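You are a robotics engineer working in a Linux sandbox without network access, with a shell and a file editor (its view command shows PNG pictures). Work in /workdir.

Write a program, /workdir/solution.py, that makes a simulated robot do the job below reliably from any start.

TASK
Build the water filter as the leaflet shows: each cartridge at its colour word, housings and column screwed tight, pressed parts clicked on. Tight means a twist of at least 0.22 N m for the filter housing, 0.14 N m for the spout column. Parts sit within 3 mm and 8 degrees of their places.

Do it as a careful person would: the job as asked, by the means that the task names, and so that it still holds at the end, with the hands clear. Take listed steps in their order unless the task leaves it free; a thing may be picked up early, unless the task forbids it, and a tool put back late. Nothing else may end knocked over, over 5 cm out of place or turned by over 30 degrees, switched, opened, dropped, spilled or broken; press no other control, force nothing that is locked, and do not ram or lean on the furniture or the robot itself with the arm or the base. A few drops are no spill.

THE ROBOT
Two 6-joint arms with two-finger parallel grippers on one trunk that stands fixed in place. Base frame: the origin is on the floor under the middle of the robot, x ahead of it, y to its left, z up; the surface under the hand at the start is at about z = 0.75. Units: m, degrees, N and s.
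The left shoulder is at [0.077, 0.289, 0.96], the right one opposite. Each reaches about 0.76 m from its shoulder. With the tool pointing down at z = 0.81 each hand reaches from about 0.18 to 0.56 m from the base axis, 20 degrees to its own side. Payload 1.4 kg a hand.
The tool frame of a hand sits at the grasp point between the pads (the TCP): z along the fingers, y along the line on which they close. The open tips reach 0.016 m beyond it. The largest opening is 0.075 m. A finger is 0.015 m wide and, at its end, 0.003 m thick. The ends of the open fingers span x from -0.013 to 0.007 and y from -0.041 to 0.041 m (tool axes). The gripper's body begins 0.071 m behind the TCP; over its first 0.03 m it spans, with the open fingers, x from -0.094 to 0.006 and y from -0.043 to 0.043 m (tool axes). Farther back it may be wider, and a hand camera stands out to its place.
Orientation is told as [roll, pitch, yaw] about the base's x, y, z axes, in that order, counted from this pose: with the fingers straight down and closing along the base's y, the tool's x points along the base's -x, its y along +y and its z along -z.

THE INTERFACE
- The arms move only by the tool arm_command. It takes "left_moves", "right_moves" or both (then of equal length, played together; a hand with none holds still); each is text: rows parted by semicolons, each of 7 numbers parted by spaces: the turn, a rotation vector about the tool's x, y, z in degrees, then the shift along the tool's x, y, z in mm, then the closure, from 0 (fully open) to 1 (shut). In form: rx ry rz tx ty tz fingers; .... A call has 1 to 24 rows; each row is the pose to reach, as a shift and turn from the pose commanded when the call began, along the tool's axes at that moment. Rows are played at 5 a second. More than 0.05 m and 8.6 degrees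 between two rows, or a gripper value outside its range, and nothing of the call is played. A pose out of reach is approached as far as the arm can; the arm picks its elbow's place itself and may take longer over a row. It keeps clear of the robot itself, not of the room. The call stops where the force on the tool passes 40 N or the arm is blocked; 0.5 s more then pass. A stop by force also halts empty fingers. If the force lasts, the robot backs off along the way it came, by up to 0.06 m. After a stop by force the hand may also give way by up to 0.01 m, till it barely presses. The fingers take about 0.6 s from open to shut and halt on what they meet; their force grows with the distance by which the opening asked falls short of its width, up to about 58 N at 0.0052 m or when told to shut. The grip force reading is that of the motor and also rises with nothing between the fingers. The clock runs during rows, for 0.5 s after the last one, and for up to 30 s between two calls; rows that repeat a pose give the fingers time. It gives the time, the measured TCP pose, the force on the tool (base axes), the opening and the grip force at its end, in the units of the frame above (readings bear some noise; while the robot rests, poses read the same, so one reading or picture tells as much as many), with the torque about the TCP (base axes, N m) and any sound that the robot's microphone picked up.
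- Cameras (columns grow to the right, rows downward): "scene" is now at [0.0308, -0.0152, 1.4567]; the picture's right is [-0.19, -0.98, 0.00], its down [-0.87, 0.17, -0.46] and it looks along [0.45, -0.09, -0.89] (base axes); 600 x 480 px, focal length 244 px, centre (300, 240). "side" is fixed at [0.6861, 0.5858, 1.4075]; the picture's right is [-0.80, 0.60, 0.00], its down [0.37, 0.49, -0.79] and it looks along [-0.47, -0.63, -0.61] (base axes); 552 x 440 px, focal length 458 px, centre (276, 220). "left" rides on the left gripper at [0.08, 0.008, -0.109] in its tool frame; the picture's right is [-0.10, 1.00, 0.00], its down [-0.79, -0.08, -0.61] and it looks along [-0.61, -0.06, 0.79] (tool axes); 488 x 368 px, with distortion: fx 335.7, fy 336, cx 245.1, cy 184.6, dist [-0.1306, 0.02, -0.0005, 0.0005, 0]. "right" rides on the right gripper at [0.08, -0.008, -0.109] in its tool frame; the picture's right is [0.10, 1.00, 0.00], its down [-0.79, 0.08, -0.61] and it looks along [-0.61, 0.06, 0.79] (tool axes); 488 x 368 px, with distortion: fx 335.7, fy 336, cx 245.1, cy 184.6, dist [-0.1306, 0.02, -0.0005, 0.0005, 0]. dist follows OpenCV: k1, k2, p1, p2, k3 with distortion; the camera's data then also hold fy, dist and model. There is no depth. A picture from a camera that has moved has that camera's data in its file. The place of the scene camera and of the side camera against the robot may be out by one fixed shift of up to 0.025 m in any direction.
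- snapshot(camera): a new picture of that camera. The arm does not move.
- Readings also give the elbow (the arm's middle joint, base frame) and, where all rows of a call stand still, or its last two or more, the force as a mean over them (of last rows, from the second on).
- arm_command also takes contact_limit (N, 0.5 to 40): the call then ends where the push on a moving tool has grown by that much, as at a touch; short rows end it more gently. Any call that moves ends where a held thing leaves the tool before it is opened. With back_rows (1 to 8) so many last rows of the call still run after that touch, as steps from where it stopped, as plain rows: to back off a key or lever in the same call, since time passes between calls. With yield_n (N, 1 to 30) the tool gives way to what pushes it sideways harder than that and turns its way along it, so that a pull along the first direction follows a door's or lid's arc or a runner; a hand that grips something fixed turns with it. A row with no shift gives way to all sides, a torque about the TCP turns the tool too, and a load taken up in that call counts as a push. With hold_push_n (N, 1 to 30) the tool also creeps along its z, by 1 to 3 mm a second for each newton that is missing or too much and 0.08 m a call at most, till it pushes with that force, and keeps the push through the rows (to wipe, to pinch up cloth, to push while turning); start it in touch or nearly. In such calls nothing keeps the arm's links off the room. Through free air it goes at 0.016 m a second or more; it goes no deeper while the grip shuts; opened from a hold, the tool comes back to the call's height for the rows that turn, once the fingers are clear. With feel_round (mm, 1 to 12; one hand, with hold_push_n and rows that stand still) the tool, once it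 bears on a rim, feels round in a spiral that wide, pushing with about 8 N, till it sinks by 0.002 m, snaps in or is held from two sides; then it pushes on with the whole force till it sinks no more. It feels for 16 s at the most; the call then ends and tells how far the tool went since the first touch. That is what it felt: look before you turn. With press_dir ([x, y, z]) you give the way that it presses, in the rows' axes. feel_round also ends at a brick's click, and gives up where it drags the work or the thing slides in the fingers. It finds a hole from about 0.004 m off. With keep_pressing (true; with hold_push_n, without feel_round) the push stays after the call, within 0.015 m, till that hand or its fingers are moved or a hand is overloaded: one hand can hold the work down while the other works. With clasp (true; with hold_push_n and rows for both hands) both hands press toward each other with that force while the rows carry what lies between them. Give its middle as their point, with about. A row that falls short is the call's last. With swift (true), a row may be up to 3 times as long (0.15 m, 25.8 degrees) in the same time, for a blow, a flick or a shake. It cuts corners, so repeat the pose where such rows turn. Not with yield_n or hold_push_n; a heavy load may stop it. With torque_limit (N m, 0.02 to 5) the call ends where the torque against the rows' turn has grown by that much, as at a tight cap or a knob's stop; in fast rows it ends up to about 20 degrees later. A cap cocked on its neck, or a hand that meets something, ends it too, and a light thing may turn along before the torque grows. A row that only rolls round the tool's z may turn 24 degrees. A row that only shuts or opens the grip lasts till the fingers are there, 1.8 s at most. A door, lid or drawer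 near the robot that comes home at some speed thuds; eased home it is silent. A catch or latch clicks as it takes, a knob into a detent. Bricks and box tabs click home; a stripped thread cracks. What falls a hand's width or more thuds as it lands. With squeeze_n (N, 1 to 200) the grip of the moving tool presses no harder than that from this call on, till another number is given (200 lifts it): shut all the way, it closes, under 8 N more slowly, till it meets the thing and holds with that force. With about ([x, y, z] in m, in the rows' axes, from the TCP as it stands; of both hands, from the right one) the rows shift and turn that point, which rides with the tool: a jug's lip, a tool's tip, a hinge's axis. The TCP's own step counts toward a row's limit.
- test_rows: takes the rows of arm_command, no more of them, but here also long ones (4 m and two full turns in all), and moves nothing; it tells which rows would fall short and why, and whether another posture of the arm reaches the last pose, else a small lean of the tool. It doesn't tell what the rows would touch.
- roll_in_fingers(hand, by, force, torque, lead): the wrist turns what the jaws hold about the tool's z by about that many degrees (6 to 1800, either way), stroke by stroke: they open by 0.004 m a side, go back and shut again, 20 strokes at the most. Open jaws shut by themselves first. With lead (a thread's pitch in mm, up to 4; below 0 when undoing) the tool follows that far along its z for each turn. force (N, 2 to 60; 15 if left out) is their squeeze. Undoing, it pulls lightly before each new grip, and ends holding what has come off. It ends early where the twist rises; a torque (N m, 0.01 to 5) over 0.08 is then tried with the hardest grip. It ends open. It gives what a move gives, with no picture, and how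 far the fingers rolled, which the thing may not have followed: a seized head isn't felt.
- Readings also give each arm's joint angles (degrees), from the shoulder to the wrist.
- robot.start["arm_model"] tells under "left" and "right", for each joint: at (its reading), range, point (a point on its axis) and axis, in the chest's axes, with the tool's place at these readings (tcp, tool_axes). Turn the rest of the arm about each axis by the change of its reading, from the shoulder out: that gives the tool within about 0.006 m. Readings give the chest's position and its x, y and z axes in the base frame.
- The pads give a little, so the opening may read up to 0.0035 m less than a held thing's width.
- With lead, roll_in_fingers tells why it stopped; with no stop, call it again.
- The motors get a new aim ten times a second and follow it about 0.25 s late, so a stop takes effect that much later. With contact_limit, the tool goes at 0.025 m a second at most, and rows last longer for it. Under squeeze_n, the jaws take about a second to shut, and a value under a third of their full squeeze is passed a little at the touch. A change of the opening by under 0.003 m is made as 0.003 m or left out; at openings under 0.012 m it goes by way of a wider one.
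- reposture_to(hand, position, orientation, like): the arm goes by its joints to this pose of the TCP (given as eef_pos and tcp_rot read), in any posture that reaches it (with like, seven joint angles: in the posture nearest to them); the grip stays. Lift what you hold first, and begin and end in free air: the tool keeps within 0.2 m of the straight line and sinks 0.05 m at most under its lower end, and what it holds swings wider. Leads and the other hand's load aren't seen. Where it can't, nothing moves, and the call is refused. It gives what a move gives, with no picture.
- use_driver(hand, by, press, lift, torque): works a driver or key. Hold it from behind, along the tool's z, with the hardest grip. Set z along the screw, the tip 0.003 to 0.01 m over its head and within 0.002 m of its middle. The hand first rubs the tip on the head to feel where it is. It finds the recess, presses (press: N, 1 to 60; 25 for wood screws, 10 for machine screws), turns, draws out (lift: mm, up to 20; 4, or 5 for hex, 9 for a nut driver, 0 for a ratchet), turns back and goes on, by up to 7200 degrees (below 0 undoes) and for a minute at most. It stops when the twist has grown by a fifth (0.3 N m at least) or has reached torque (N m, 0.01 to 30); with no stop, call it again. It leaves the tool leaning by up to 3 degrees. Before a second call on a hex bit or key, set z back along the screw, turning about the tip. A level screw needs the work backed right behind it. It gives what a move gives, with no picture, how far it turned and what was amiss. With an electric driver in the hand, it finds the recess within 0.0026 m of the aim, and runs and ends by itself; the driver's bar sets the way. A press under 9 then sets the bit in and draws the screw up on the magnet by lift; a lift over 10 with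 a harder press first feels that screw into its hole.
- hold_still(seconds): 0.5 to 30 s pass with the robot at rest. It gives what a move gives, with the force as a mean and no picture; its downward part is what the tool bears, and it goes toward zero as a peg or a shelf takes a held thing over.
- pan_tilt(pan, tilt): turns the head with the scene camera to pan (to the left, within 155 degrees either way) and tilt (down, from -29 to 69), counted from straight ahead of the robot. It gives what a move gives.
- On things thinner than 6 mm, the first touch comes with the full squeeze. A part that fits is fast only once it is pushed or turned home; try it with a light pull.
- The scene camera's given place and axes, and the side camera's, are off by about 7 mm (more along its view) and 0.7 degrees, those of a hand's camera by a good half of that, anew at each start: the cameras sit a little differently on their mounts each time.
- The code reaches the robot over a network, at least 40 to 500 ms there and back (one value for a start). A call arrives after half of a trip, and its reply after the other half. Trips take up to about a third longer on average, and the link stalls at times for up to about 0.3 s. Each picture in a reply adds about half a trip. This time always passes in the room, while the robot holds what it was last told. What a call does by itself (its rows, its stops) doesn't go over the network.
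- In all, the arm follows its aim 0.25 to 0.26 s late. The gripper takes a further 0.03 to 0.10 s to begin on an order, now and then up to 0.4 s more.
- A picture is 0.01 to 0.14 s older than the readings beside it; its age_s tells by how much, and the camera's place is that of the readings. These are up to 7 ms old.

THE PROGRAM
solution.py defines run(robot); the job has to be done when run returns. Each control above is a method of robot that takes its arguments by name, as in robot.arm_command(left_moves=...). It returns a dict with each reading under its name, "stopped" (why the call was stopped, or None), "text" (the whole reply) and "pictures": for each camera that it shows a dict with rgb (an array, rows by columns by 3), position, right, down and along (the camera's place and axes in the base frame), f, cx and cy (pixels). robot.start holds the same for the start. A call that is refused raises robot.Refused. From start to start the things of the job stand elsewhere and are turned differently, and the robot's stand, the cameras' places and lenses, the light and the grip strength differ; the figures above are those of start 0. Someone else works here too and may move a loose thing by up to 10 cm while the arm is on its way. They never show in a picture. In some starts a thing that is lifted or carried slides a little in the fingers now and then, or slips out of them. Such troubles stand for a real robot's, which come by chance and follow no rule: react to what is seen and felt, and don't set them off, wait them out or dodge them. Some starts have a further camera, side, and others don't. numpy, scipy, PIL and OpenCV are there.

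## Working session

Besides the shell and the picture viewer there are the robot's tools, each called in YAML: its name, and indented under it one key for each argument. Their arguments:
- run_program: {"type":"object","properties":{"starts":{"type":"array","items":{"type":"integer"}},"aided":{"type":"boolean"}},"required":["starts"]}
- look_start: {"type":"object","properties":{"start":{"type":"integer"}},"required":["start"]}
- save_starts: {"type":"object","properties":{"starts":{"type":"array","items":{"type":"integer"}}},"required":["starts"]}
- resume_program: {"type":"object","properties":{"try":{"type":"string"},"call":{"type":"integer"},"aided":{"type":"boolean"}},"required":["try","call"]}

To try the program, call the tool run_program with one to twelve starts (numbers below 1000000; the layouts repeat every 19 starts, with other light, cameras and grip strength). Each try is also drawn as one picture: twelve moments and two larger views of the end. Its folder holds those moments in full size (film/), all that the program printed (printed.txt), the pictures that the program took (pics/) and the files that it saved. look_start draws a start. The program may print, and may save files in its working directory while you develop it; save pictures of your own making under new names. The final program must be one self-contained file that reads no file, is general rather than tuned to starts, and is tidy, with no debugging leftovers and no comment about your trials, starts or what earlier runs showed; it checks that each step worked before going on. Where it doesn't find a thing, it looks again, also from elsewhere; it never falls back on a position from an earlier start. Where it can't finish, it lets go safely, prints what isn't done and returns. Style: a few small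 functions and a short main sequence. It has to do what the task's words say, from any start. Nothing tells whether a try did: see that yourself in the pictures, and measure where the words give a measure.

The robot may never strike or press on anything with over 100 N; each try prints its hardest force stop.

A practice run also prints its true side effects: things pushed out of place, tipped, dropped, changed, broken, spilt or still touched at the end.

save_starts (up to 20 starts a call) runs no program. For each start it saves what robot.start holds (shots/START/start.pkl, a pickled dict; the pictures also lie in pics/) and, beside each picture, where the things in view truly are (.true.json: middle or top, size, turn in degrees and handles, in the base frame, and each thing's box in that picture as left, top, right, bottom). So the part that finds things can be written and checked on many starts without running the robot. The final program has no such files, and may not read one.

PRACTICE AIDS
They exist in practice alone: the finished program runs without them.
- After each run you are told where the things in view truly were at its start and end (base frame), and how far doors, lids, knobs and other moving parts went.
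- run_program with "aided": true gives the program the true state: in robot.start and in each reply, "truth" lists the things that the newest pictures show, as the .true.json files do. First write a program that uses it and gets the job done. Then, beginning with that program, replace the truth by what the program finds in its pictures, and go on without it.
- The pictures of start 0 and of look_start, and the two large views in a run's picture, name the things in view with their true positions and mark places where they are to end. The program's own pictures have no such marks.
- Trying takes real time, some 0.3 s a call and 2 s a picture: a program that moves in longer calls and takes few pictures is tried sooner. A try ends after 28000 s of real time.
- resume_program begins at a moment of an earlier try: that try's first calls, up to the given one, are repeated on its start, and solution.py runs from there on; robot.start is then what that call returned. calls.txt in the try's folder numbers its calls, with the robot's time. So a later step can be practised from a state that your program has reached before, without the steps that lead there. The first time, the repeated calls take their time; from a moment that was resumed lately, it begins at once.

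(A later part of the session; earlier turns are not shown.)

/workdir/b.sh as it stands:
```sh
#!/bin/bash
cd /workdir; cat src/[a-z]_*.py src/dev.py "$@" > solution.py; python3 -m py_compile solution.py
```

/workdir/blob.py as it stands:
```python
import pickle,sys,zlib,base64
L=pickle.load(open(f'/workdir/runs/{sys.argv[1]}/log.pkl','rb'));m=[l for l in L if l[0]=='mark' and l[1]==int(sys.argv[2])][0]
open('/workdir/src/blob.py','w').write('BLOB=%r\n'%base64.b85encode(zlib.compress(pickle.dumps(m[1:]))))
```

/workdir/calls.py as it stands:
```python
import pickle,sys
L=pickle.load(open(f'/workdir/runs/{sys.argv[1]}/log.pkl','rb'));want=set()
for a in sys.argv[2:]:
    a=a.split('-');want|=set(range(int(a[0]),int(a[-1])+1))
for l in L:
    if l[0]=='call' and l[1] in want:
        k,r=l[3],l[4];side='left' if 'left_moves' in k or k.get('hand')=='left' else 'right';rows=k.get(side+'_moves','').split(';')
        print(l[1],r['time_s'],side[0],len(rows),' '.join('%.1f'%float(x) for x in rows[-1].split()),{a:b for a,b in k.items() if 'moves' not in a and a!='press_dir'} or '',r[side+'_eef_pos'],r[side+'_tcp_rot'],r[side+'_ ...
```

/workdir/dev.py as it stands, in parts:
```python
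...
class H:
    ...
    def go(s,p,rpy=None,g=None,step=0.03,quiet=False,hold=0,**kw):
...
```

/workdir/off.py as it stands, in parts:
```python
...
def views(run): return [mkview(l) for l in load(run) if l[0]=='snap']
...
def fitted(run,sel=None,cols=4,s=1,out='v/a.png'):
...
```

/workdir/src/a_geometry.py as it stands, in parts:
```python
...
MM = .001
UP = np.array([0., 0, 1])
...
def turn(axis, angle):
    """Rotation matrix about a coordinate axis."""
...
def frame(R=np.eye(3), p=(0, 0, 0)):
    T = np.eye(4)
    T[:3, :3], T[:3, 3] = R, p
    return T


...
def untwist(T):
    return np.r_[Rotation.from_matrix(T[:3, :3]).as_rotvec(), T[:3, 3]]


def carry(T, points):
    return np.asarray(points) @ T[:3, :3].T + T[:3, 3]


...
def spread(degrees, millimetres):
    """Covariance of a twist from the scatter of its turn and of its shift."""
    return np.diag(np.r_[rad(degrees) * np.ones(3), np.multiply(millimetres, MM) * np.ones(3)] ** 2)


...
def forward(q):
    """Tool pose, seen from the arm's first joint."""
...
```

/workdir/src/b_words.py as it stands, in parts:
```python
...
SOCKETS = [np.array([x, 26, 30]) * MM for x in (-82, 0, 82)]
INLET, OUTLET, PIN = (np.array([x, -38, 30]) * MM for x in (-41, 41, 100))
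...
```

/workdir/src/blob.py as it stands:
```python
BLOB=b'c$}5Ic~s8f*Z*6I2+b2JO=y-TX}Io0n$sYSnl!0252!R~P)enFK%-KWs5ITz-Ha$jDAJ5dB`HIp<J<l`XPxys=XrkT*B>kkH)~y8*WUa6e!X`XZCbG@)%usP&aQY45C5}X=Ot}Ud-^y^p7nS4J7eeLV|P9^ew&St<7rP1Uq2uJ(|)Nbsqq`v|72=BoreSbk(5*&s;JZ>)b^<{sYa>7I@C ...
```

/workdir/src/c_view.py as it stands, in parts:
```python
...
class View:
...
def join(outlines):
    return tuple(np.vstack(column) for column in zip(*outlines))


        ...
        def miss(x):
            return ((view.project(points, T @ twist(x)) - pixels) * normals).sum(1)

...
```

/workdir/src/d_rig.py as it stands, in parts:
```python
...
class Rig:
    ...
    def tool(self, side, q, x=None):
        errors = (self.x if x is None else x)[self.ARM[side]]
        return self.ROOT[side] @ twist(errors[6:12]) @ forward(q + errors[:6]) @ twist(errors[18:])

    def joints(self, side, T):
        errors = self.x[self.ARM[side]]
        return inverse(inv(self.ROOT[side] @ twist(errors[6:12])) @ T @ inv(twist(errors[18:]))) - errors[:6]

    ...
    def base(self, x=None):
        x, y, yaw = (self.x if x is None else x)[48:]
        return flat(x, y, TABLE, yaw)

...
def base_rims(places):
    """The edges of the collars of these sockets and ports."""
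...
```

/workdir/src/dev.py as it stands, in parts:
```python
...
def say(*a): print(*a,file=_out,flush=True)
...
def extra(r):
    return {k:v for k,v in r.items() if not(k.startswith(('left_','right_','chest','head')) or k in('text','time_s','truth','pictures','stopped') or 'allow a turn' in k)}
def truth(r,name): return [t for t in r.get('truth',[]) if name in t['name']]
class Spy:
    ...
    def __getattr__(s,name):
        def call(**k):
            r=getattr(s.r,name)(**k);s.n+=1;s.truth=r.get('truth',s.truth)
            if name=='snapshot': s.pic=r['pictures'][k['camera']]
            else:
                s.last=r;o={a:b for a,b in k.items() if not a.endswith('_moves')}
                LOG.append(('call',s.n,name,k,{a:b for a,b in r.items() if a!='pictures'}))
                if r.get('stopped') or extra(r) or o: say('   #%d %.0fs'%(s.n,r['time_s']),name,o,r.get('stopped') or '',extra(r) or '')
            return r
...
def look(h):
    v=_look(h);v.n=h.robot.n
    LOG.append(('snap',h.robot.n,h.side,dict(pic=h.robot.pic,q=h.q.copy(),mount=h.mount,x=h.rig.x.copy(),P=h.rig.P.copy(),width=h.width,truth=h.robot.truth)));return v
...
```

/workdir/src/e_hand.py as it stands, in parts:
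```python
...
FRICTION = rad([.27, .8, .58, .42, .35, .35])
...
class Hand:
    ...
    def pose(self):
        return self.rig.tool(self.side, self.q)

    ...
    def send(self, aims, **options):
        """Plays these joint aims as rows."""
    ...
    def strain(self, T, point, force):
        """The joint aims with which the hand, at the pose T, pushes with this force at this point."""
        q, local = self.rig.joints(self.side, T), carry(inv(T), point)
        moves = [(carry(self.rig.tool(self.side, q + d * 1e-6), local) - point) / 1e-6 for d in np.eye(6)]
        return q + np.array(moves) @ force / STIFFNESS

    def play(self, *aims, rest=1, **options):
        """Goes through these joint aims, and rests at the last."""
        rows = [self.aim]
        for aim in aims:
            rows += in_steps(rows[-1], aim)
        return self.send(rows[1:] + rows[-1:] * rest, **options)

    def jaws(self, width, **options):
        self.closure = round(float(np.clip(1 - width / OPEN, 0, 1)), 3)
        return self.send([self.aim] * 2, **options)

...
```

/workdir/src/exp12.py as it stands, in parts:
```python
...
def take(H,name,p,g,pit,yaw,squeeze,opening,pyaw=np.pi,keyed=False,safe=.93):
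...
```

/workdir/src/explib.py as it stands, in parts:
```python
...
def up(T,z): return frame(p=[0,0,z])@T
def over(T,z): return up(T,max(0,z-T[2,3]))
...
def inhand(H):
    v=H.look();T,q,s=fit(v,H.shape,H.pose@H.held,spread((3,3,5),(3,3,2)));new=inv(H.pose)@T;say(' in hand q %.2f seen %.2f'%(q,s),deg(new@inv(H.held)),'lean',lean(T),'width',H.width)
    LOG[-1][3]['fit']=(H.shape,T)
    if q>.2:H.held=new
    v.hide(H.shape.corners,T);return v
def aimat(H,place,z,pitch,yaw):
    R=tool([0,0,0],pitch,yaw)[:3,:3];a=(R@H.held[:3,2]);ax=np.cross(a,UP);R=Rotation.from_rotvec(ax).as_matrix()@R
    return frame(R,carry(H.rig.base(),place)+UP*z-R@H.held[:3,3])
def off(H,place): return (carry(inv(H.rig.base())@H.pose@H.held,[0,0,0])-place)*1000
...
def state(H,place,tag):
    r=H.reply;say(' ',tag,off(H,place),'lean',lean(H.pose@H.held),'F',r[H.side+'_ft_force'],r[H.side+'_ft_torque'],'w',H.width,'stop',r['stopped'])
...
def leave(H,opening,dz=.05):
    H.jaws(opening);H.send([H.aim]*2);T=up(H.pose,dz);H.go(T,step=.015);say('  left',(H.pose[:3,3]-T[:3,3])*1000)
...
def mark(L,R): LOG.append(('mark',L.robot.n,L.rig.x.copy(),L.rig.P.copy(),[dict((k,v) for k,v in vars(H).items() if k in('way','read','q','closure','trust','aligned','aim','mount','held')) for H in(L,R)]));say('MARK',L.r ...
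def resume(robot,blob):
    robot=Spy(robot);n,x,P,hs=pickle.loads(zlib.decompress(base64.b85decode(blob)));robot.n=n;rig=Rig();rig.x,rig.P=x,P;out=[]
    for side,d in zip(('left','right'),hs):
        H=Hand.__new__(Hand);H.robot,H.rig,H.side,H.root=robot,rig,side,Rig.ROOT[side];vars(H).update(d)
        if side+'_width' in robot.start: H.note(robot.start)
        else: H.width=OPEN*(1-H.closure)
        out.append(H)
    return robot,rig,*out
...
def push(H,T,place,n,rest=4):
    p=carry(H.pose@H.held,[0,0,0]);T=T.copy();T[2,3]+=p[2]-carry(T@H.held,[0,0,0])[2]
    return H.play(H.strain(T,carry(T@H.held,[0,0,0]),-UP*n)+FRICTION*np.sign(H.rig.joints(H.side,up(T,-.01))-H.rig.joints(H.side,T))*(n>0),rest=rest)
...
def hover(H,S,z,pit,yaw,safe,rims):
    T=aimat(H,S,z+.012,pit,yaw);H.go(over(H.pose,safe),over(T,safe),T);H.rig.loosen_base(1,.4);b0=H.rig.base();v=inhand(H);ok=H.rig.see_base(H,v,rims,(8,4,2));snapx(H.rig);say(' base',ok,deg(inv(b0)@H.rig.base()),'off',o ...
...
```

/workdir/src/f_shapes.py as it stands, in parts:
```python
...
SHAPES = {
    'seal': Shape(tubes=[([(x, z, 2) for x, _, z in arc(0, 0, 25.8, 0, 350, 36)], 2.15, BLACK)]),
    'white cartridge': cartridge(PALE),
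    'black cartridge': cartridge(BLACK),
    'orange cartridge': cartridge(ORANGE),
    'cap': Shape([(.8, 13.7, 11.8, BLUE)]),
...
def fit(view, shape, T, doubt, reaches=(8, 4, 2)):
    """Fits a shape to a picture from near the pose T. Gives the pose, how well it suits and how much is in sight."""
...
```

View /workdir/v/a.png

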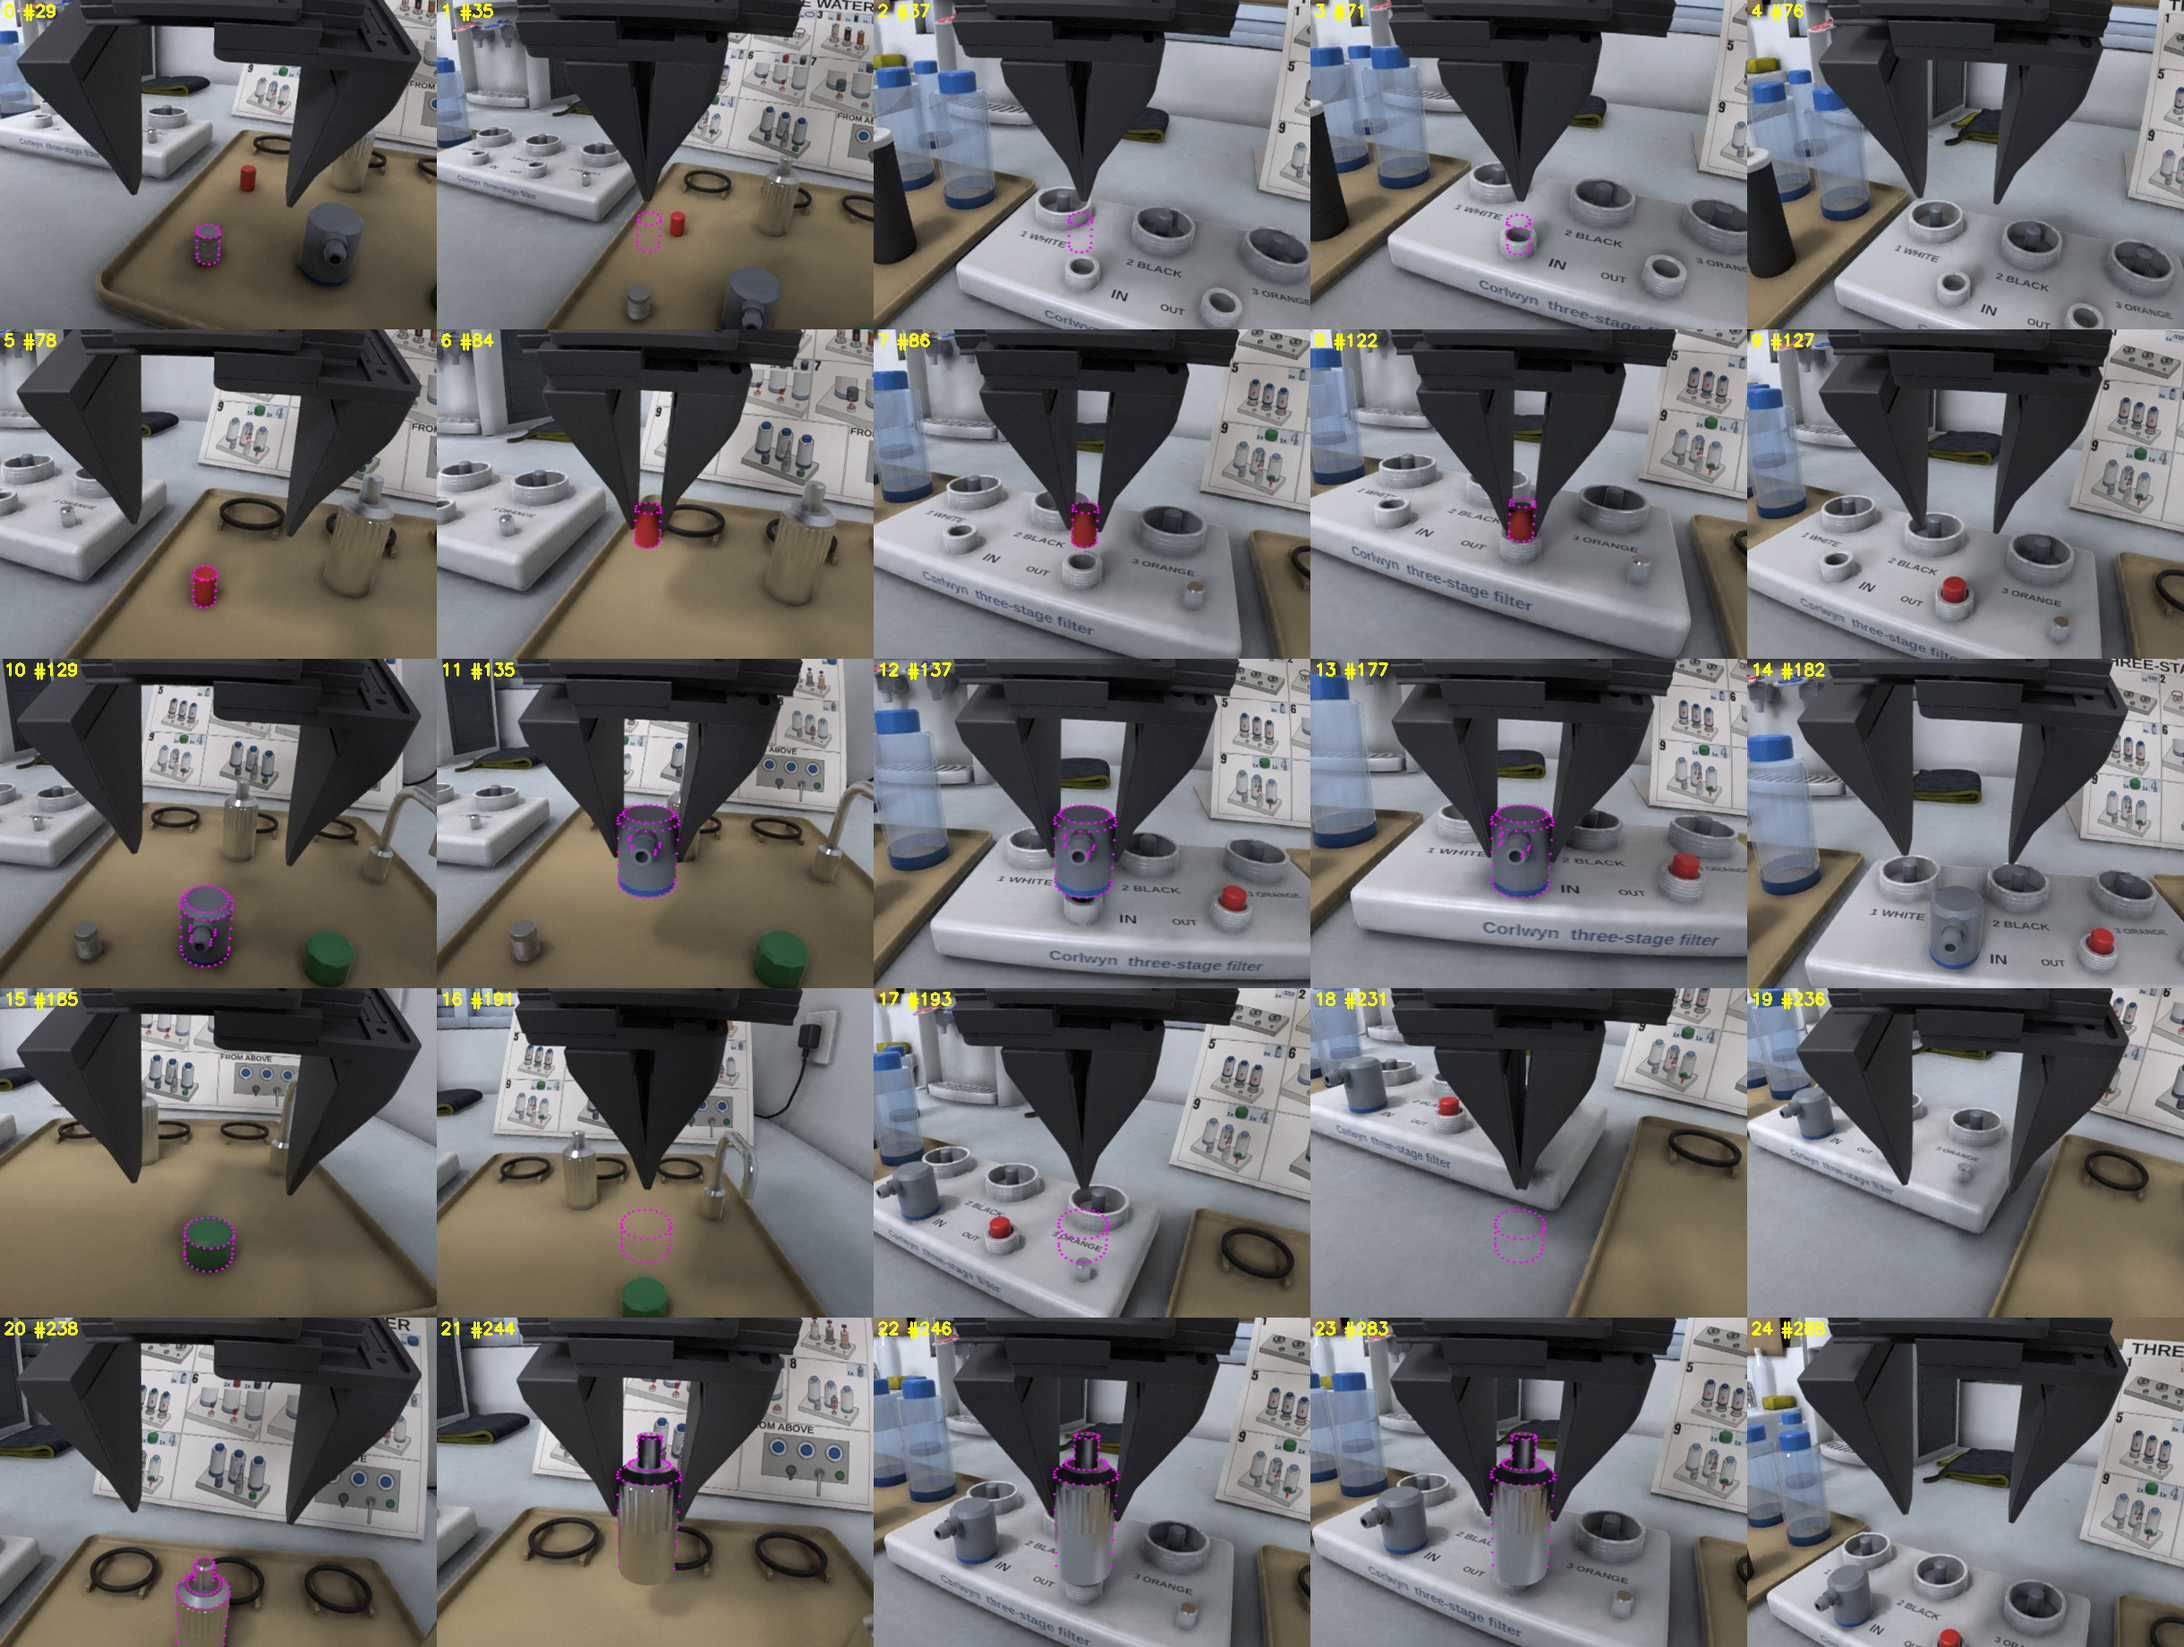

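```bash
cd /workdir; python3 calls.py 017_start4 281-287 | cut -c1-220; grep -A14 '^cap seen' runs/013_start4/dev.txt | cut -c1-170| sed 's/  */ /g'; grep -E 'push|press' runs/013_start4/dev.txt runs/012_start4/dev.txt | cut -c1-150| sed 's/  */ /g' | head -40; cut -c1-330 runs/015_start11/dev.txt | head -12
```

```text
281 493.3 r 4 1.3 1.9 -0.5 11.0 -5.0 1.1 1.0  [0.4033, -0.0869, 0.8375] [1.9, -30.0, 21.1] [-1.2, -0.4, 5.1] 0.029 25.5 
282 494.7 r 4 0.4 3.0 -0.2 15.7 -2.1 3.4 1.0  [0.403, -0.087, 0.8371] [1.8, -29.8, 21.3] [-2.3, -1.0, 7.8] 0.029 25.4 
284 496.1 r 2 -1.0 -6.7 0.3 -35.0 1.9 -14.5 1.0  [0.4046, -0.0879, 0.8383] [1.8, -30.1, 21.2] [-0.4, 0.0, -0.7] 0.029 26.5 
285 497.3 r 2 -0.0 -0.0 0.0 0.0 -0.0 0.0 0.3  [0.4047, -0.0879, 0.8383] [1.8, -30.1, 21.2] [-0.2, -0.6, -0.3] 0.0499 0.1 
286 498.4 r 2 -0.0 -0.0 0.0 0.0 -0.0 0.0 0.3  [0.4047, -0.0879, 0.8383] [1.8, -30.1, 21.2] [-0.6, 0.2, 0.6] 0.0499 0.0 
287 500.2 r 6 0.0 -1.3 -0.0 -37.3 -1.6 -59.4 0.3  [0.4056, -0.0888, 0.9008] [1.8, -31.0, 21.3] [-0.6, 0.2, -0.7] 0.0499 0.0 
cap seen 0.5452962774454068 1.0 [-1.44 2.01 -0.45] [-0.3 0.2] -179.97589455049953
 at grasp [ 1.09 -0.87 0.55]
 #258 411s arm_command {'squeeze_n': 40} 
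 width 0.0221 35.6
 in hand q 0.57 seen 0.55 [ 0.5 -0.5 -0.2 -1.1 -0.1 1.9] lean [-0.9 1.1] width 0.0221
 in hand q 0.54 seen 0.55 [-0.6 -0.4 0.2 -0.7 -0.2 1.3] lean [-1.1 0.3] width 0.0221
cart 0.5572262631217756 0.8255813953488372 [-0.08 0.16 -0.77]
 peck (0, 2.5) [ -2.37 1.3 105.69] [ -1.73 2.09 101. ] lean [-0. -0.] F [1.8, -2.1, 0.1] [-0.01, -0.01, -0.01] w 0.0221 stop None
 peck (-2.5, 0) [ -1.08 -4.85 108.86] [ -1.05 -2.46 104.68] lean [-0. 0.1] F [-0.5, 1.1, 2.0] [0.0, 0.03, -0.02] w 0.0221 stop None
 peck (0, 1.5) [ -1.63 0.13 111.57] [ 2.22 6.16 105.32] lean [-1. 1.] F [1.1, -1.7, 5.5] [0.01, 0.03, 0.02] w 0.0221 stop None
 peck (0, 0) [ 0.25 -0.94 108.64] [ 1.3 2.42 105.49] lean [-0.6 0.6] F [0.9, -0.8, 2.1] [0.0, -0.02, 0.01] w 0.0221 stop None
 push 3 [ 1.18 -0.24 104.06] lean [-0.2 0.2] F [-2.0, 1.0, 4.6] [-0.06, -0.04, 0.01] w 0.0221 stop None
 push 6 [ 1.19 -0.69 103.55] lean [-0.1 0. ] F [-1.0, 1.0, 8.9] [-0.02, -0.06, 0.01] w 0.0221 stop None
 push 10 [ 0.98 -0.73 102.65] lean [-0.1 0. ] F [1.1, -0.7, 14.2] [0.02, -0.12, 0.02] w 0.0221 stop None
 push 15 [ 0.91 -1.49 101.64] lean [-0. -0.2] F [-0.8, 0.1, 18.0] [-0.02, -0.12, 0.01] w 0.0221 stop None
runs/013_start4/dev.txt: push 3 [ 1.18 -0.24 104.06] lean [-0.2 0.2] F [-2.0, 1.0, 4.6] [-0.06, -0.04, 0.01] w 0.0221 stop None
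runs/013_start4/dev.txt: push 6 [ 1.19 -0.69 103.55] lean [-0.1 0. ] F [-1.0, 1.0, 8.9] [-0.02, -0.06, 0.01] w 0.0221 stop None
runs/013_start4/dev.txt: push 10 [ 0.98 -0.73 102.65] lean [-0.1 0. ] F [1.1, -0.7, 14.2] [0.02, -0.12, 0.02] w 0.0221 stop None
runs/013_start4/dev.txt: push 15 [ 0.91 -1.49 101.64] lean [-0. -0.2] F [-0.8, 0.1, 18.0] [-0.02, -0.12, 0.01] w 0.0221 stop None
runs/013_start4/dev.txt: push 20 [-1.12 -2.79 97.85] lean [ 0.4 -0.8] F [-0.8, 0.7, 19.7] [-0.04, -0.13, 0.02] w 0.0221 stop None
runs/013_start4/dev.txt: push 0 [ 0.84 0.83 99.88] lean [-0.4 0.1] F [-1.0, 0.8, 1.0] [0.01, -0.01, -0.02] w 0.0221 stop None
runs/013_start4/dev.txt: push 3 [ 5.16 5.2 13.01] lean [-0.6 1.6] F [3.8, -1.8, 2.0] [-0.1, 0.52, -0.1] w 0.0517 stop None
runs/013_start4/dev.txt: push 8 [ 5.12 4.51 11.28] lean [-0.3 1.4] F [2.0, -0.5, 7.8] [-0.22, 0.31, 0.0] w 0.0517 stop None
runs/013_start4/dev.txt: push 0 [ 5.14 6.74 13.83] lean [-0.7 1.7] F [3.0, -1.7, -0.4] [-0.15, 0.28, 0.04] w 0.0517 stop None
runs/012_start4/dev.txt: push 5 [ 2.58 1.04 -1.8 ] lean [-0.2 0.3] F [-1.7, 0.2, 4.5] [0.01, 0.04, -0.05] w 0.0371 stop None
runs/012_start4/dev.txt: push 0 [ 2.61 2.07 -0.18] lean [-0.3 0.5] F [-0.2, 0.2, -1.3] [-0.01, 0.01, 0.0] w 0.0371 stop None
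runs/012_start4/dev.txt: push 3 [ 0.78 -0.16 104.68] lean [-0.2 0.1] F [-0.6, 0.7, 6.5] [-0.03, 0.02, -0.01] w 0.0221 stop None
runs/012_start4/dev.txt: push 6 [ -0.78 -1.55 103.97] lean [ 0. -0.3] F [0.4, -0.3, 9.7] [-0.1, -0.04, -0.02] w 0.0221 stop None
runs/012_start4/dev.txt: push 10 [ -1.44 -1.64 102.96] lean [ 0.2 -0.4] F [-0.9, 1.5, 11.5] [-0.1, -0.07, -0.02] w 0.0221 stop None
runs/012_start4/dev.txt: push 15 [ -1.14 -2.78 101.73] lean [ 0.3 -0.5] F [-0.1, 0.3, 18.9] [-0.13, -0.1, -0.01] w 0.0221 stop None
runs/012_start4/dev.txt: push 22 [-4.71 -6.61 93.36] lean [ 1.4 -1.7] F [-0.6, -0.1, 22.9] [-0.03, -0.07, -0.02] w 0.0221 stop None
runs/012_start4/dev.txt: push 0 [-1.86 -2.85 99.65] lean [ 0.3 -0.5] F [0.8, -1.0, 4.9] [0.07, 0.07, 0.02] w 0.0222 stop None
runs/012_start4/dev.txt: push 5 [ 4.45 12.76 21.44] lean [-2.2 0.9] F [-1.5, 6.2, 3.1] [0.18, 0.0, 0.01] w 0.0328 stop None
runs/012_start4/dev.txt: push 0 [ 6.82 15.06 24.61] lean [-2.5 1.3] F [-2.8, 6.1, 2.1] [0.21, 0.0, -0.04] w 0.0328 stop None
0 0 ["left hand would fall short: row 19, 20, 21, 22 (row 19: the arm would meet the robot's body; short by 0.012 m and 0.0 degrees; no clear posture reaches the last pose from here)"]
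-15 0 ["left hand would fall short: row 21, 22 (row 21: the arm would meet the robot's body; short by 0.012 m and 0.0 degrees; no clear posture reaches the last pose from here)"]
-25 0 ["left hand would fall short: row 21, 22 (row 21: the arm would meet the robot's body; short by 0.009 m and 0.0 degrees; no clear posture reaches the last pose from here)"]
-30 0 ["left hand would fall short: row 21, 22 (row 21: the arm would meet the robot's body; short by 0.006 m and 0.0 degrees; no clear posture reaches the last pose from here; it does with the tool turned by [0.0, 30.0, 0.0] degrees about the base axes)"]
0 -90 ["left hand would fall short: row 14, 15, 16, 17, 18, 19, 20, 21, 22 (row 14: the arm would meet the robot's body; short by 0.006 m and 0.0 degrees; no clear posture reaches the last pose from here)"]
25 -90 ["left hand would fall short: row 14, 15, 16, 17, 18, 19, 20, 21, 22 (row 14: the arm would meet the robot's body; short by 0.006 m and 0.0 degrees; no clear posture reaches the last pose from here)"]
25 -110 ["left hand would fall short: row 13, 14, 15, 16, 17, 18, 19, 20, 21, 22 (row 13: the arm would meet the robot's body; short by 0.012 m and 0.0 degrees; no clear posture reaches the last pose from here)"]
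45 -110 ["left hand would fall short: row 14, 15, 16, 17, 18, 19, 20, 21, 22 (row 14: the arm would meet the robot's body; short by 0.005 m and 0.0 degrees; no clear posture reaches the last pose from here)"]
-15 -45 ["left hand would fall short: row 17, 18, 19, 20, 21, 22 (row 17: the arm would meet the robot's body; short by 0.011 m and 0.0 degrees; no clear posture reaches the last pose from here)"]
15 0 ["left hand would fall short: row 8, 9, 10, 11, 12, 13, 14, 15, 16, 17, 18, 19, 20, 21, 22 (row 8: the arm would meet the robot's body; short by 0.008 m and 0.0 degrees; no clear posture reaches the last pose from here)"]
```

View /workdir/runs/017_start4/film.png

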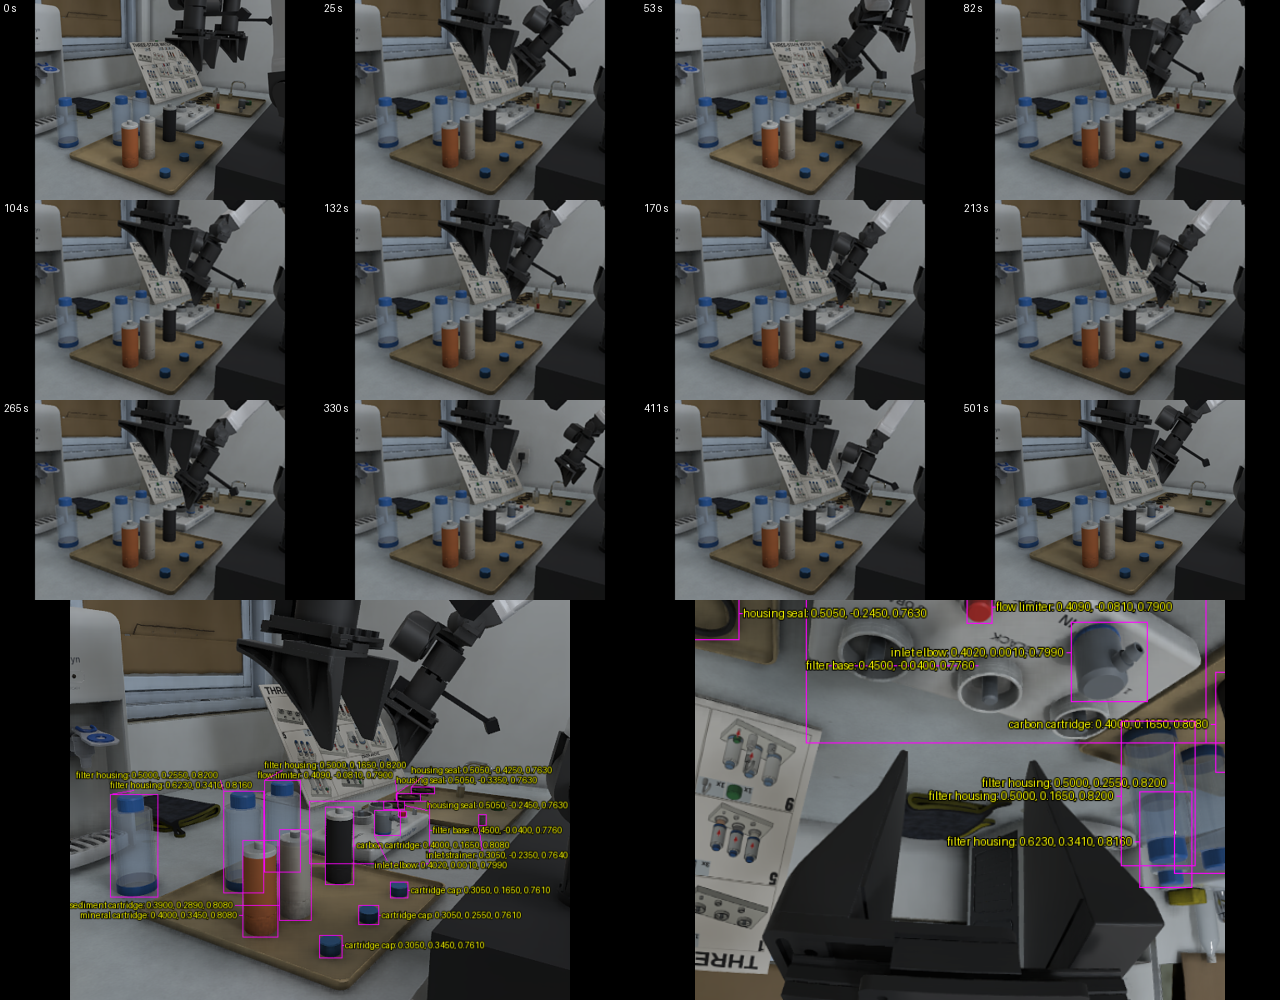

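```bash
cd /workdir
sed -i "s/or 'allow a turn' in k)/or 'allow a turn' in k or 'so far' in k)/; s/if r.get('stopped') or extra(r) or o: say/if r.get('stopped') or extra(r): say/" src/dev.py
python3 blob.py 017_start4 182; sed -n '1,14p' src/exp12.py > src/exp13.py; cat >> src/exp13.py <<'E'
J2=np.array([0,1.,0,0,0,0])
def enter(H,S,entry,pit,yaw,depth=.007,need=.004):
    T=aimat(H,S,entry,pit,yaw);f=lambda q:carry(H.rig.tool(H.side,q)@H.held,[0,0,0]);q=H.rig.joints(H.side,T);goal=f(q);line=(f(q+J2*1e-3)-goal)/1e-3;rate=-line[2];line/=rate;bias=np.zeros(3);E=[]
    offs=[(0,0),(0,0),(1.5,0),(-1.5,0),(0,1.5),(0,-1.5)];k=0
    for n in range(30):
        o=turn(2,rad(yaw))@[*offs[k],0]*MM;P=frame(p=o+bias-line*.004)@T;H.go(up(P,.012),P,step=.006)
        at=f(H.q);miss=at+line*(at[2]-goal[2])-goal-o;E.append(miss[:2].round(4)*1000)
        if norm(miss)>.0011: bias-=.4*miss;continue
        a=H.aim.copy();a[1]=H.q[1]+FRICTION[1];H.send([a+J2*(at[2]-goal[2]+depth)/rate*j/4 for j in(1,2,3,4,4)]);say('    ',*E);E=[];state(H,S,f'peck {offs[k]}')
        if f(H.q)[2]<goal[2]-need: return True
        k+=1
        if k==len(offs): return False
        H.go(up(H.pose,.008),free=False)
def force(H,S,pit,yaw,forces):
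    T=aimat(H,S,0,pit,yaw)
    for n in forces:
        r=push(H,T,S,n,3);state(H,S,f'push {n}')
        if r.get('heard'): break
    push(H,T,S,0,2);state(H,S,'eased')
def pull(H,S,n=-4):
    T=H.pose;H.play(H.strain(T,carry(T@H.held,[0,0,0]),-UP*n)+FRICTION*np.sign(H.rig.joints(H.side,up(T,.01))-H.q),rest=2);state(H,S,f'pull {n}')
def rowsto(H,Ts):
    back=inv(forward(H.aim));rows=[]
    for T in Ts:
        x=untwist(back@inv(H.root)@T);rows.append(' '.join(f'{v:.3f}' for v in (*np.degrees(x[:3]), *x[3:] / MM, H.closure)))
    return '; '.join(rows)
def main(robot):
    import re
    robot,rig,L,R=resume(robot,BLOB);H=R;pit=5;RS=base_rims(SOCKETS)
    H.go(over(H.pose,.93),tool([.36,-.25,.93],10,0))
    for p,y in((-30,0),(-15,0),(0,0),(5,0),(10,0),(20,0),(30,0),(45,0),(0,45),(30,45),(0,90),(30,90),(30,-90),(0,-110)):
        out=[]
        for z in(.77,.785,.8,.83,.86,.89):
            xs=np.arange(.35,.135,-.01);t=robot.r.test_rows(right_moves=rowsto(H,[tool([.35,-.25,.88],p,y)]+[tool([x,-.25,z],p,y) for x in xs]))['text'];m=re.search(r"\(row (\d+): (.*?); short by ([0-9.]+)",t)
            out.append('%.3f%s'%(xs[int(m[1])-2]+float(m[3]),'' if 'body' in m[2] else '*') if m else '-')
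        say(p,y,*out)
    take(H,'knob',(.309,-.369,.754),.011,pit,-10,50,.05);hover(H,PIN,.011,pit,20,.93,RS);enter(H,PIN,.0095,pit,20);force(H,PIN,pit,20,(4,8,12,16,20,25));inhand(H);leave(H,.05,.05);H.look();mark(L,R)
    pit=25;take(H,'column',(.4425,-.317,.754),.042,pit,0,30,.052);hover(H,OUTLET,.021,pit,85,.93,RS);enter(H,OUTLET,.0112,pit,85,.005,-1);mark(L,R)
    def stroke(z,n,**k):
        aims=[]
        for y in np.linspace(85,-25,17)[1:]:
            T=aimat(H,OUTLET,z,pit,y);T0=aimat(H,OUTLET,z,pit,y+1);aims.append(H.strain(T,carry(T@H.held,[0,0,0]),-UP*n)+FRICTION*np.sign(H.rig.joints(H.side,T)-H.rig.joints(H.side,T0)))
        H.play(*aims,**k);state(H,OUTLET,'stroke')
    stroke(.0112,2);pull(H,OUTLET);inhand(H);z=off(H,OUTLET)[2]*MM
    if z>.016: return
    for k in range(13):
        H.play(H.q);H.jaws(.045);H.send([H.aim]);H.go(aimat(H,OUTLET,z,pit,85));v=H.look();C,q,s=fit(v,SHAPES['column'],rig.base()@frame(p=OUTLET+UP*z),spread(.05,(1,1,3)));z=carry(inv(rig.base())@C,-OUTLET*[0,0,1])[2]
        say(k,'col q %.2f z %.1f'%(q,z*1000),[(t['yaw'],t['foot_top_z']) for t in truth({'truth':robot.truth},'column')]);H.jaws(0,squeeze_n=20);H.send([H.aim]*3);stroke(z,0,torque_limit=.15)
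        if H.reply['stopped']: break
    mark(L,R)
    for sq in(20,30):
        H.play(H.q);H.jaws(.045);H.send([H.aim]);H.go(aimat(H,OUTLET,z,pit,40));H.jaws(0,squeeze_n=sq);H.send([H.aim]*3)
        for y in(37,34,31,28): H.go(aimat(H,OUTLET,z,pit,y),free=False);state(H,OUTLET,f'sq {sq} y {y} {np.degrees(np.arctan2(-H.pose[1,0],-H.pose[0,0])):.1f}')
        H.look();say([(t['yaw'],t['foot_top_z']) for t in truth({'truth':robot.truth},'column')])
    H.play(H.q);leave(H,.05,.07);mark(L,R)
    pit=30;take(H,'spout',(.418,-.441,.754),.055,pit,0,50,.04,keyed=True,safe=.95);mark(L,R)
    S=OUTLET+UP*.060;hover(H,S,.013,pit,0,.96,RS);enter(H,S,.013,pit,0);force(H,S,pit,0,(4,8,12,16,20,25));inhand(H);leave(H,.04,.06);H.look();mark(L,R)
E
./b.sh src/blob.py src/explib.py src/exp13.py
```

```text
(no output)
```

resume_program:
  try: "017_start4"
  call: 182
  aided: true

```text
start 4: the program ran to its end; ended at 646 s after 253 calls; force stops 0; side effects: none; picture: runs/018_start4/film.png
truly, at the start (base frame, m): filter base middle [0.45, -0.04, 0.776], turned -90.0 degrees; housing seal middle [0.505, -0.245, 0.763], turned -90.0 degrees; sediment cartridge middle [0.39, 0.289, 0.808], turned -13.0 degrees; cartridge cap middle [0.305, 0.345, 0.761], turned -90.0 degrees; housing seal middle [0.505, -0.335, 0.763], turned -90.0 degrees; carbon cartridge middle [0.4, 0.165, 0.808], turned -90.0 degrees; cartridge cap middle [0.305, 0.255, 0.761], turned -90.0 degrees; housing seal middle [0.505, -0.425, 0.763], turned -90.0 degrees; mineral cartridge middle [0.4, 0.345, 0.808], turned -90.0 degrees; cartridge cap middle [0.305, 0.165, 0.761], turned -90.0 degrees; inlet strainer middle [0.305, -0.235, 0.764], turned -90.0 degrees; flow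 limiter middle [0.4, -0.235, 0.764], turned -90.0 degrees; filter housing middle [0.623, 0.341, 0.816], turned 94.0 degrees; filter housing middle [0.5, 0.255, 0.82], turned -90.0 degrees; filter housing middle [0.5, 0.165, 0.82], turned -90.0 degrees; inlet elbow middle [0.313, -0.3, 0.772], turned -90.0 degrees
truly, at the end (base frame, m): filter base middle [0.45, -0.04, 0.776], turned -90.0 degrees; housing seal middle [0.505, -0.245, 0.763], turned -90.0 degrees; sediment cartridge middle [0.39, 0.289, 0.808], turned -13.0 degrees; cartridge cap middle [0.305, 0.345, 0.761], turned -90.0 degrees; housing seal middle [0.505, -0.335, 0.763], turned -90.0 degrees; carbon cartridge middle [0.4, 0.165, 0.808], turned -90.0 degrees; cartridge cap middle [0.305, 0.255, 0.761], turned -90.0 degrees; housing seal middle [0.505, -0.425, 0.763], turned -90.0 degrees; mineral cartridge middle [0.4, 0.345, 0.808], turned -90.0 degrees; cartridge cap middle [0.305, 0.165, 0.761], turned -90.0 degrees; inlet strainer middle [0.305, -0.235, 0.764], turned -90.0 degrees; flow limiter middle [0.408, -0.081, 0.79], turned -86.0 degrees; filter housing middle [0.623, 0.341, 0.816], turned 94.0 degrees; filter housing middle [0.5, 0.255, 0.82], turned -90.0 degrees; filter housing middle [0.5, 0.165, 0.82], turned -90.0 degrees; inlet elbow middle [0.402, 0.001, 0.799], turned -90.0 degrees
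```

```bash
cd /workdir; cat runs/018_start4/dev.txt | cut -c1-200 | sed 's/  */ /g; s/ stop None//'; python3 -c "
from off import *
n=len(views('018_start4'));print(fitted('018_start4',[0,1,2,3,4,7,8,n-7,n-5,n-4,n-3,n-2,n-1],5,1))"
```

```text
-30 0 0.159 0.169 0.176 0.179 0.179 0.361*
-15 0 0.166 0.175 0.181 0.185 0.181 0.162
0 0 0.198 0.188 0.208 0.219 0.214 0.200
5 0 0.213 0.204 0.208 0.229 0.226 0.213
10 0 0.225 0.220 0.210 0.236 0.240 0.226
20 0 0.304 0.291 0.240 0.238 0.256 0.254
30 0 0.315 0.315 0.315 0.250 0.259 0.271
45 0 0.324 0.324 0.324 0.324 0.262 0.270
0 45 0.205 0.205 0.205 0.196 0.190 0.180
30 45 0.270 0.270 0.270 0.210 0.197 0.205
0 90 0.215 0.216 0.216 0.203 0.195 0.164
30 90 0.215 0.215 0.215 0.206 0.195 0.178
30 -90 0.261* 0.261* 0.261* 0.261* 0.261* 0.261*
0 -110 0.242 0.243 0.243 0.216 0.197 0.205
knob shift [6. 0. 0.] 0.7853765869140625
knob seen 0.60 [-4.72 -0.11 0.88] [ 0.2 -0. ] 179.74846546565405
 at grasp [-1.02 0.02 -0.78]
 width 0.0245 53.3
 in hand q 0.60 seen 0.50 [ 0.5 -0.9 -0. 2.1 0.2 -2.1] lean [-1.3 0.8] width 0.0245
 in hand q 0.61 seen 0.50 [ 1.1 1.4 -0.1 -0.3 0.1 0.2] lean [1. 1.] width 0.0245
 base True [ 0. 0. 0. 0.1 -0.8 0. ] off [-1.97 0.56 24.81]
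 [0.8 0.4]
 peck (0, 0) [ 0.81 -0.54 2.11] lean [0.8 0.5] F [-0.3, 0.4, 2.2] [-0.03, -0.04, -0.01] w 0.0245
 push 4 [ 0.22 -0.75 1.65] lean [0.5 0.3] F [1.2, -0.3, 9.3] [-0.05, -0.02, 0.03] w 0.0245
 push 8 [ 0.25 -0.91 0.86] lean [0.3 0.4] F [1.3, 1.2, 13.0] [-0.07, 0.0, -0.02] w 0.0245
 push 12 [ 0.45 -1.02 0.4 ] lean [0. 0.3] F [1.3, 0.1, 16.8] [-0.06, 0.01, 0.03] w 0.0245
 push 16 [ 0.65 -1.2 0.01] lean [-0.1 0.3] F [0.3, 0.1, 18.9] [-0.01, -0.02, 0.01] w 0.0245
 #200 369s arm_command {} {'heard': 'snap'}
 push 20 [ 0.78 -0.77 -1.27] lean [-0.2 0.3] F [-1.5, -0.2, 22.3] [-0.14, -0.1, -0.04] w 0.0245
 eased [ 0.17 -0.02 0.92] lean [-0.3 0.1] F [-0.3, 0.3, 0.6] [-0.18, -0.06, 0.01] w 0.0245
 in hand q 0.55 seen 0.51 [ 0.6 -0.1 -0. 0.2 0.1 -0.4] lean [-0.5 0.6] width 0.0245
 left [-0.01 -0.12 0.73]
MARK 206
column seen 0.38 [-0.68 -0.34 -0.5 ] [-0.3 -0.1] 179.96858955592393
 at grasp [ 1.33 1.89 -0.29]
 width 0.029 26.6
 in hand q 0.36 seen 0.77 [ 0. -0. -0.1 -0.4 0.2 0.1] lean [0.2 0. ] width 0.029
 in hand q 0.44 seen 0.76 [ 0.1 0. 0. -0.4 0.2 0.3] lean [0.1 0.2] width 0.029
 base True [ 0. 0. 0.1 -0.5 0.3 0. ] off [ 2.1 -1.62 30.5 ]
 [-0.8 1.2] [-0.1 -1.2] [0.6 0.6]
 peck (0, 0) [-1.37 -1.43 4.54] lean [1. 0.5] F [-1.2, -1.4, 3.1] [0.02, -0.16, 0.05] w 0.0291
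MARK 221
 stroke [0.74 1.41 3.76] lean [0.1 0.2] F [0.6, -0.7, -3.4] [-0.18, 0.01, 0.08] w 0.029
 pull -4 [0.84 2.39 4.87] lean [-0.1 0.2] F [0.7, 0.6, -8.1] [-0.13, 0.01, -0.01] w 0.029
 in hand q 0.30 seen 0.76 [ 0. 0.4 -0. 0.1 -0. -0.1] lean [ 0.4 -0. ] width 0.029
0 col q 0.40 z 4.5 []
 stroke [0.59 1.55 3.87] lean [-0.1 0. ] F [0.3, -0.4, 0.0] [-0.05, -0.09, 0.02] w 0.0291
1 col q 0.42 z 4.0 []
 stroke [0.54 1.69 3.4 ] lean [-0.2 0.1] F [-0.2, -1.8, 0.0] [-0.16, 0.1, 0.07] w 0.0291
2 col q 0.44 z 3.4 []
 stroke [0.31 0.99 2.63] lean [-0.4 0.1] F [-0.5, -1.6, -0.1] [-0.22, 0.01, 0.05] w 0.0291
3 col q 0.46 z 2.8 []
 stroke [0.3 1.43 2.27] lean [-0.1 0. ] F [0.0, 0.4, 0.2] [-0.09, -0.03, 0.05] w 0.0291
4 col q 0.44 z 2.2 []
 stroke [-0.17 0.02 1.32] lean [ 0.2 -0.1] F [0.5, -0.4, 0.3] [-0.24, 0.08, 0.02] w 0.0291
5 col q 0.43 z 1.7 []
 stroke [-0.27 -0.05 0.61] lean [ 0.3 -0.2] F [-1.6, -2.8, -0.5] [0.04, 0.06, 0.08] w 0.0291
6 col q 0.42 z 1.2 []
 stroke [0.38 0.59 0.68] lean [-0. 0.1] F [0.3, -1.9, 0.5] [-0.11, 0.12, 0.07] w 0.0291
7 col q 0.45 z 0.6 []
 stroke [0.15 0.76 0.63] lean [0.1 0. ] F [-0.5, -1.8, -0.4] [0.02, -0.05, 0.03] w 0.0291
8 col q 0.42 z 0.1 []
 #305 581s arm_command {'torque_limit': 0.15} stopped in row 13 (right hand): the torque grew by the amount asked; the commanded pose is now the measured one {'stopped in row 13 (right hand)': 'the 
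 stroke [ 0.16 1.2 -1.31] lean [-0.1 0.3] F [-0.1, 0.0, 0.2] [0.12, 0.03, -0.07] w 0.0291 stop stopped in row 13 (right hand): the torque grew by the amount asked; the commanded pose is now the me
MARK 305
 sq 20 y 37 37.8 [ 1.39 -2.1 -1.72] lean [0.1 0.5] F [1.1, -0.7, -2.9] [0.06, 0.04, 0.26] w 0.0291
 sq 20 y 34 35.0 [ 2.02 -2.2 -1.9 ] lean [0.3 0.6] F [-0.8, -0.9, -4.4] [-0.08, 0.02, 0.13] w 0.0291
 sq 20 y 31 32.2 [ 1.33 -2.36 -1.67] lean [0.4 0.5] F [-0.2, -1.3, -4.2] [-0.09, -0.03, 0.21] w 0.0291
 sq 20 y 28 29.4 [ 1.53 -2.47 -1.61] lean [0.3 0.8] F [-1.0, -2.6, -4.6] [0.05, -0.02, 0.27] w 0.0291
[]
 sq 30 y 37 37.9 [-2.18 2.56 2.43] lean [-0.6 -0.4] F [2.3, 0.6, -0.1] [-0.04, 0.1, 0.13] w 0.029
 sq 30 y 34 35.2 [-2.05 2.34 1.85] lean [-0.4 -0.2] F [0.6, -0.6, 1.5] [0.09, -0.03, 0.19] w 0.029
 sq 30 y 31 32.6 [-1.77 2.58 1.81] lean [-0.5 -0.2] F [0.2, -0.7, 2.2] [0.06, -0.09, 0.22] w 0.029
 sq 30 y 28 29.9 [-1.83 3.22 1.78] lean [-0.8 0.1] F [2.2, -1.0, 0.4] [0.0, 0.05, 0.25] w 0.0288
[]
 left [ 0.87 -0.01 1.44]
MARK 331
spout seen 0.49 [-1.98 1.47 0.22] [-0.3 0.5] -176.02060747645373
 at grasp [0.37 0.11 0.29]
 width 0.0077 54.0
 in hand q 0.47 seen 0.75 [ 0.1 -1.7 0.1 1.4 0.2 -2.1] lean [-1.8 -0.1] width 0.0077
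MARK 339
 in hand q 0.55 seen 0.72 [ 0.2 0.1 0.8 0.5 -0.1 -1.5] lean [ 0.5 -0.5] width 0.0077
 base True [ 0. 0. 0. -0.1 0.9 0. ] off [ 0.37 -2.78 26.11]
 [-0.3 0.2]
 peck (0, 0) [ 0.39 -1.43 5.2 ] lean [1.3 0.9] F [0.6, -0.6, -0.6] [0.01, 0.02, 0.02] w 0.0077
 push 4 [ 0.11 -1.68 -0.64] lean [0.7 0.4] F [1.1, 0.8, 5.2] [-0.02, 0.11, 0.01] w 0.0077
 #345 640s arm_command {} {'heard': 'snap'}
 push 8 [-0.25 -1.8 -2.73] lean [0.6 0.3] F [0.9, 0.3, 10.4] [-0.06, 0.28, -0.01] w 0.0077
 eased [ 0.03 -0.59 -1.31] lean [0.3 0.2] F [-0.4, -0.4, 0.7] [0.02, 0.16, -0.11] w 0.0077
 in hand q 0.54 seen 0.74 [-0. -0.5 0.2 0.3 -0.2 0. ] lean [-0.1 0.1] width 0.0077
 left [1.03 0.39 2.43]
MARK 351
25
```

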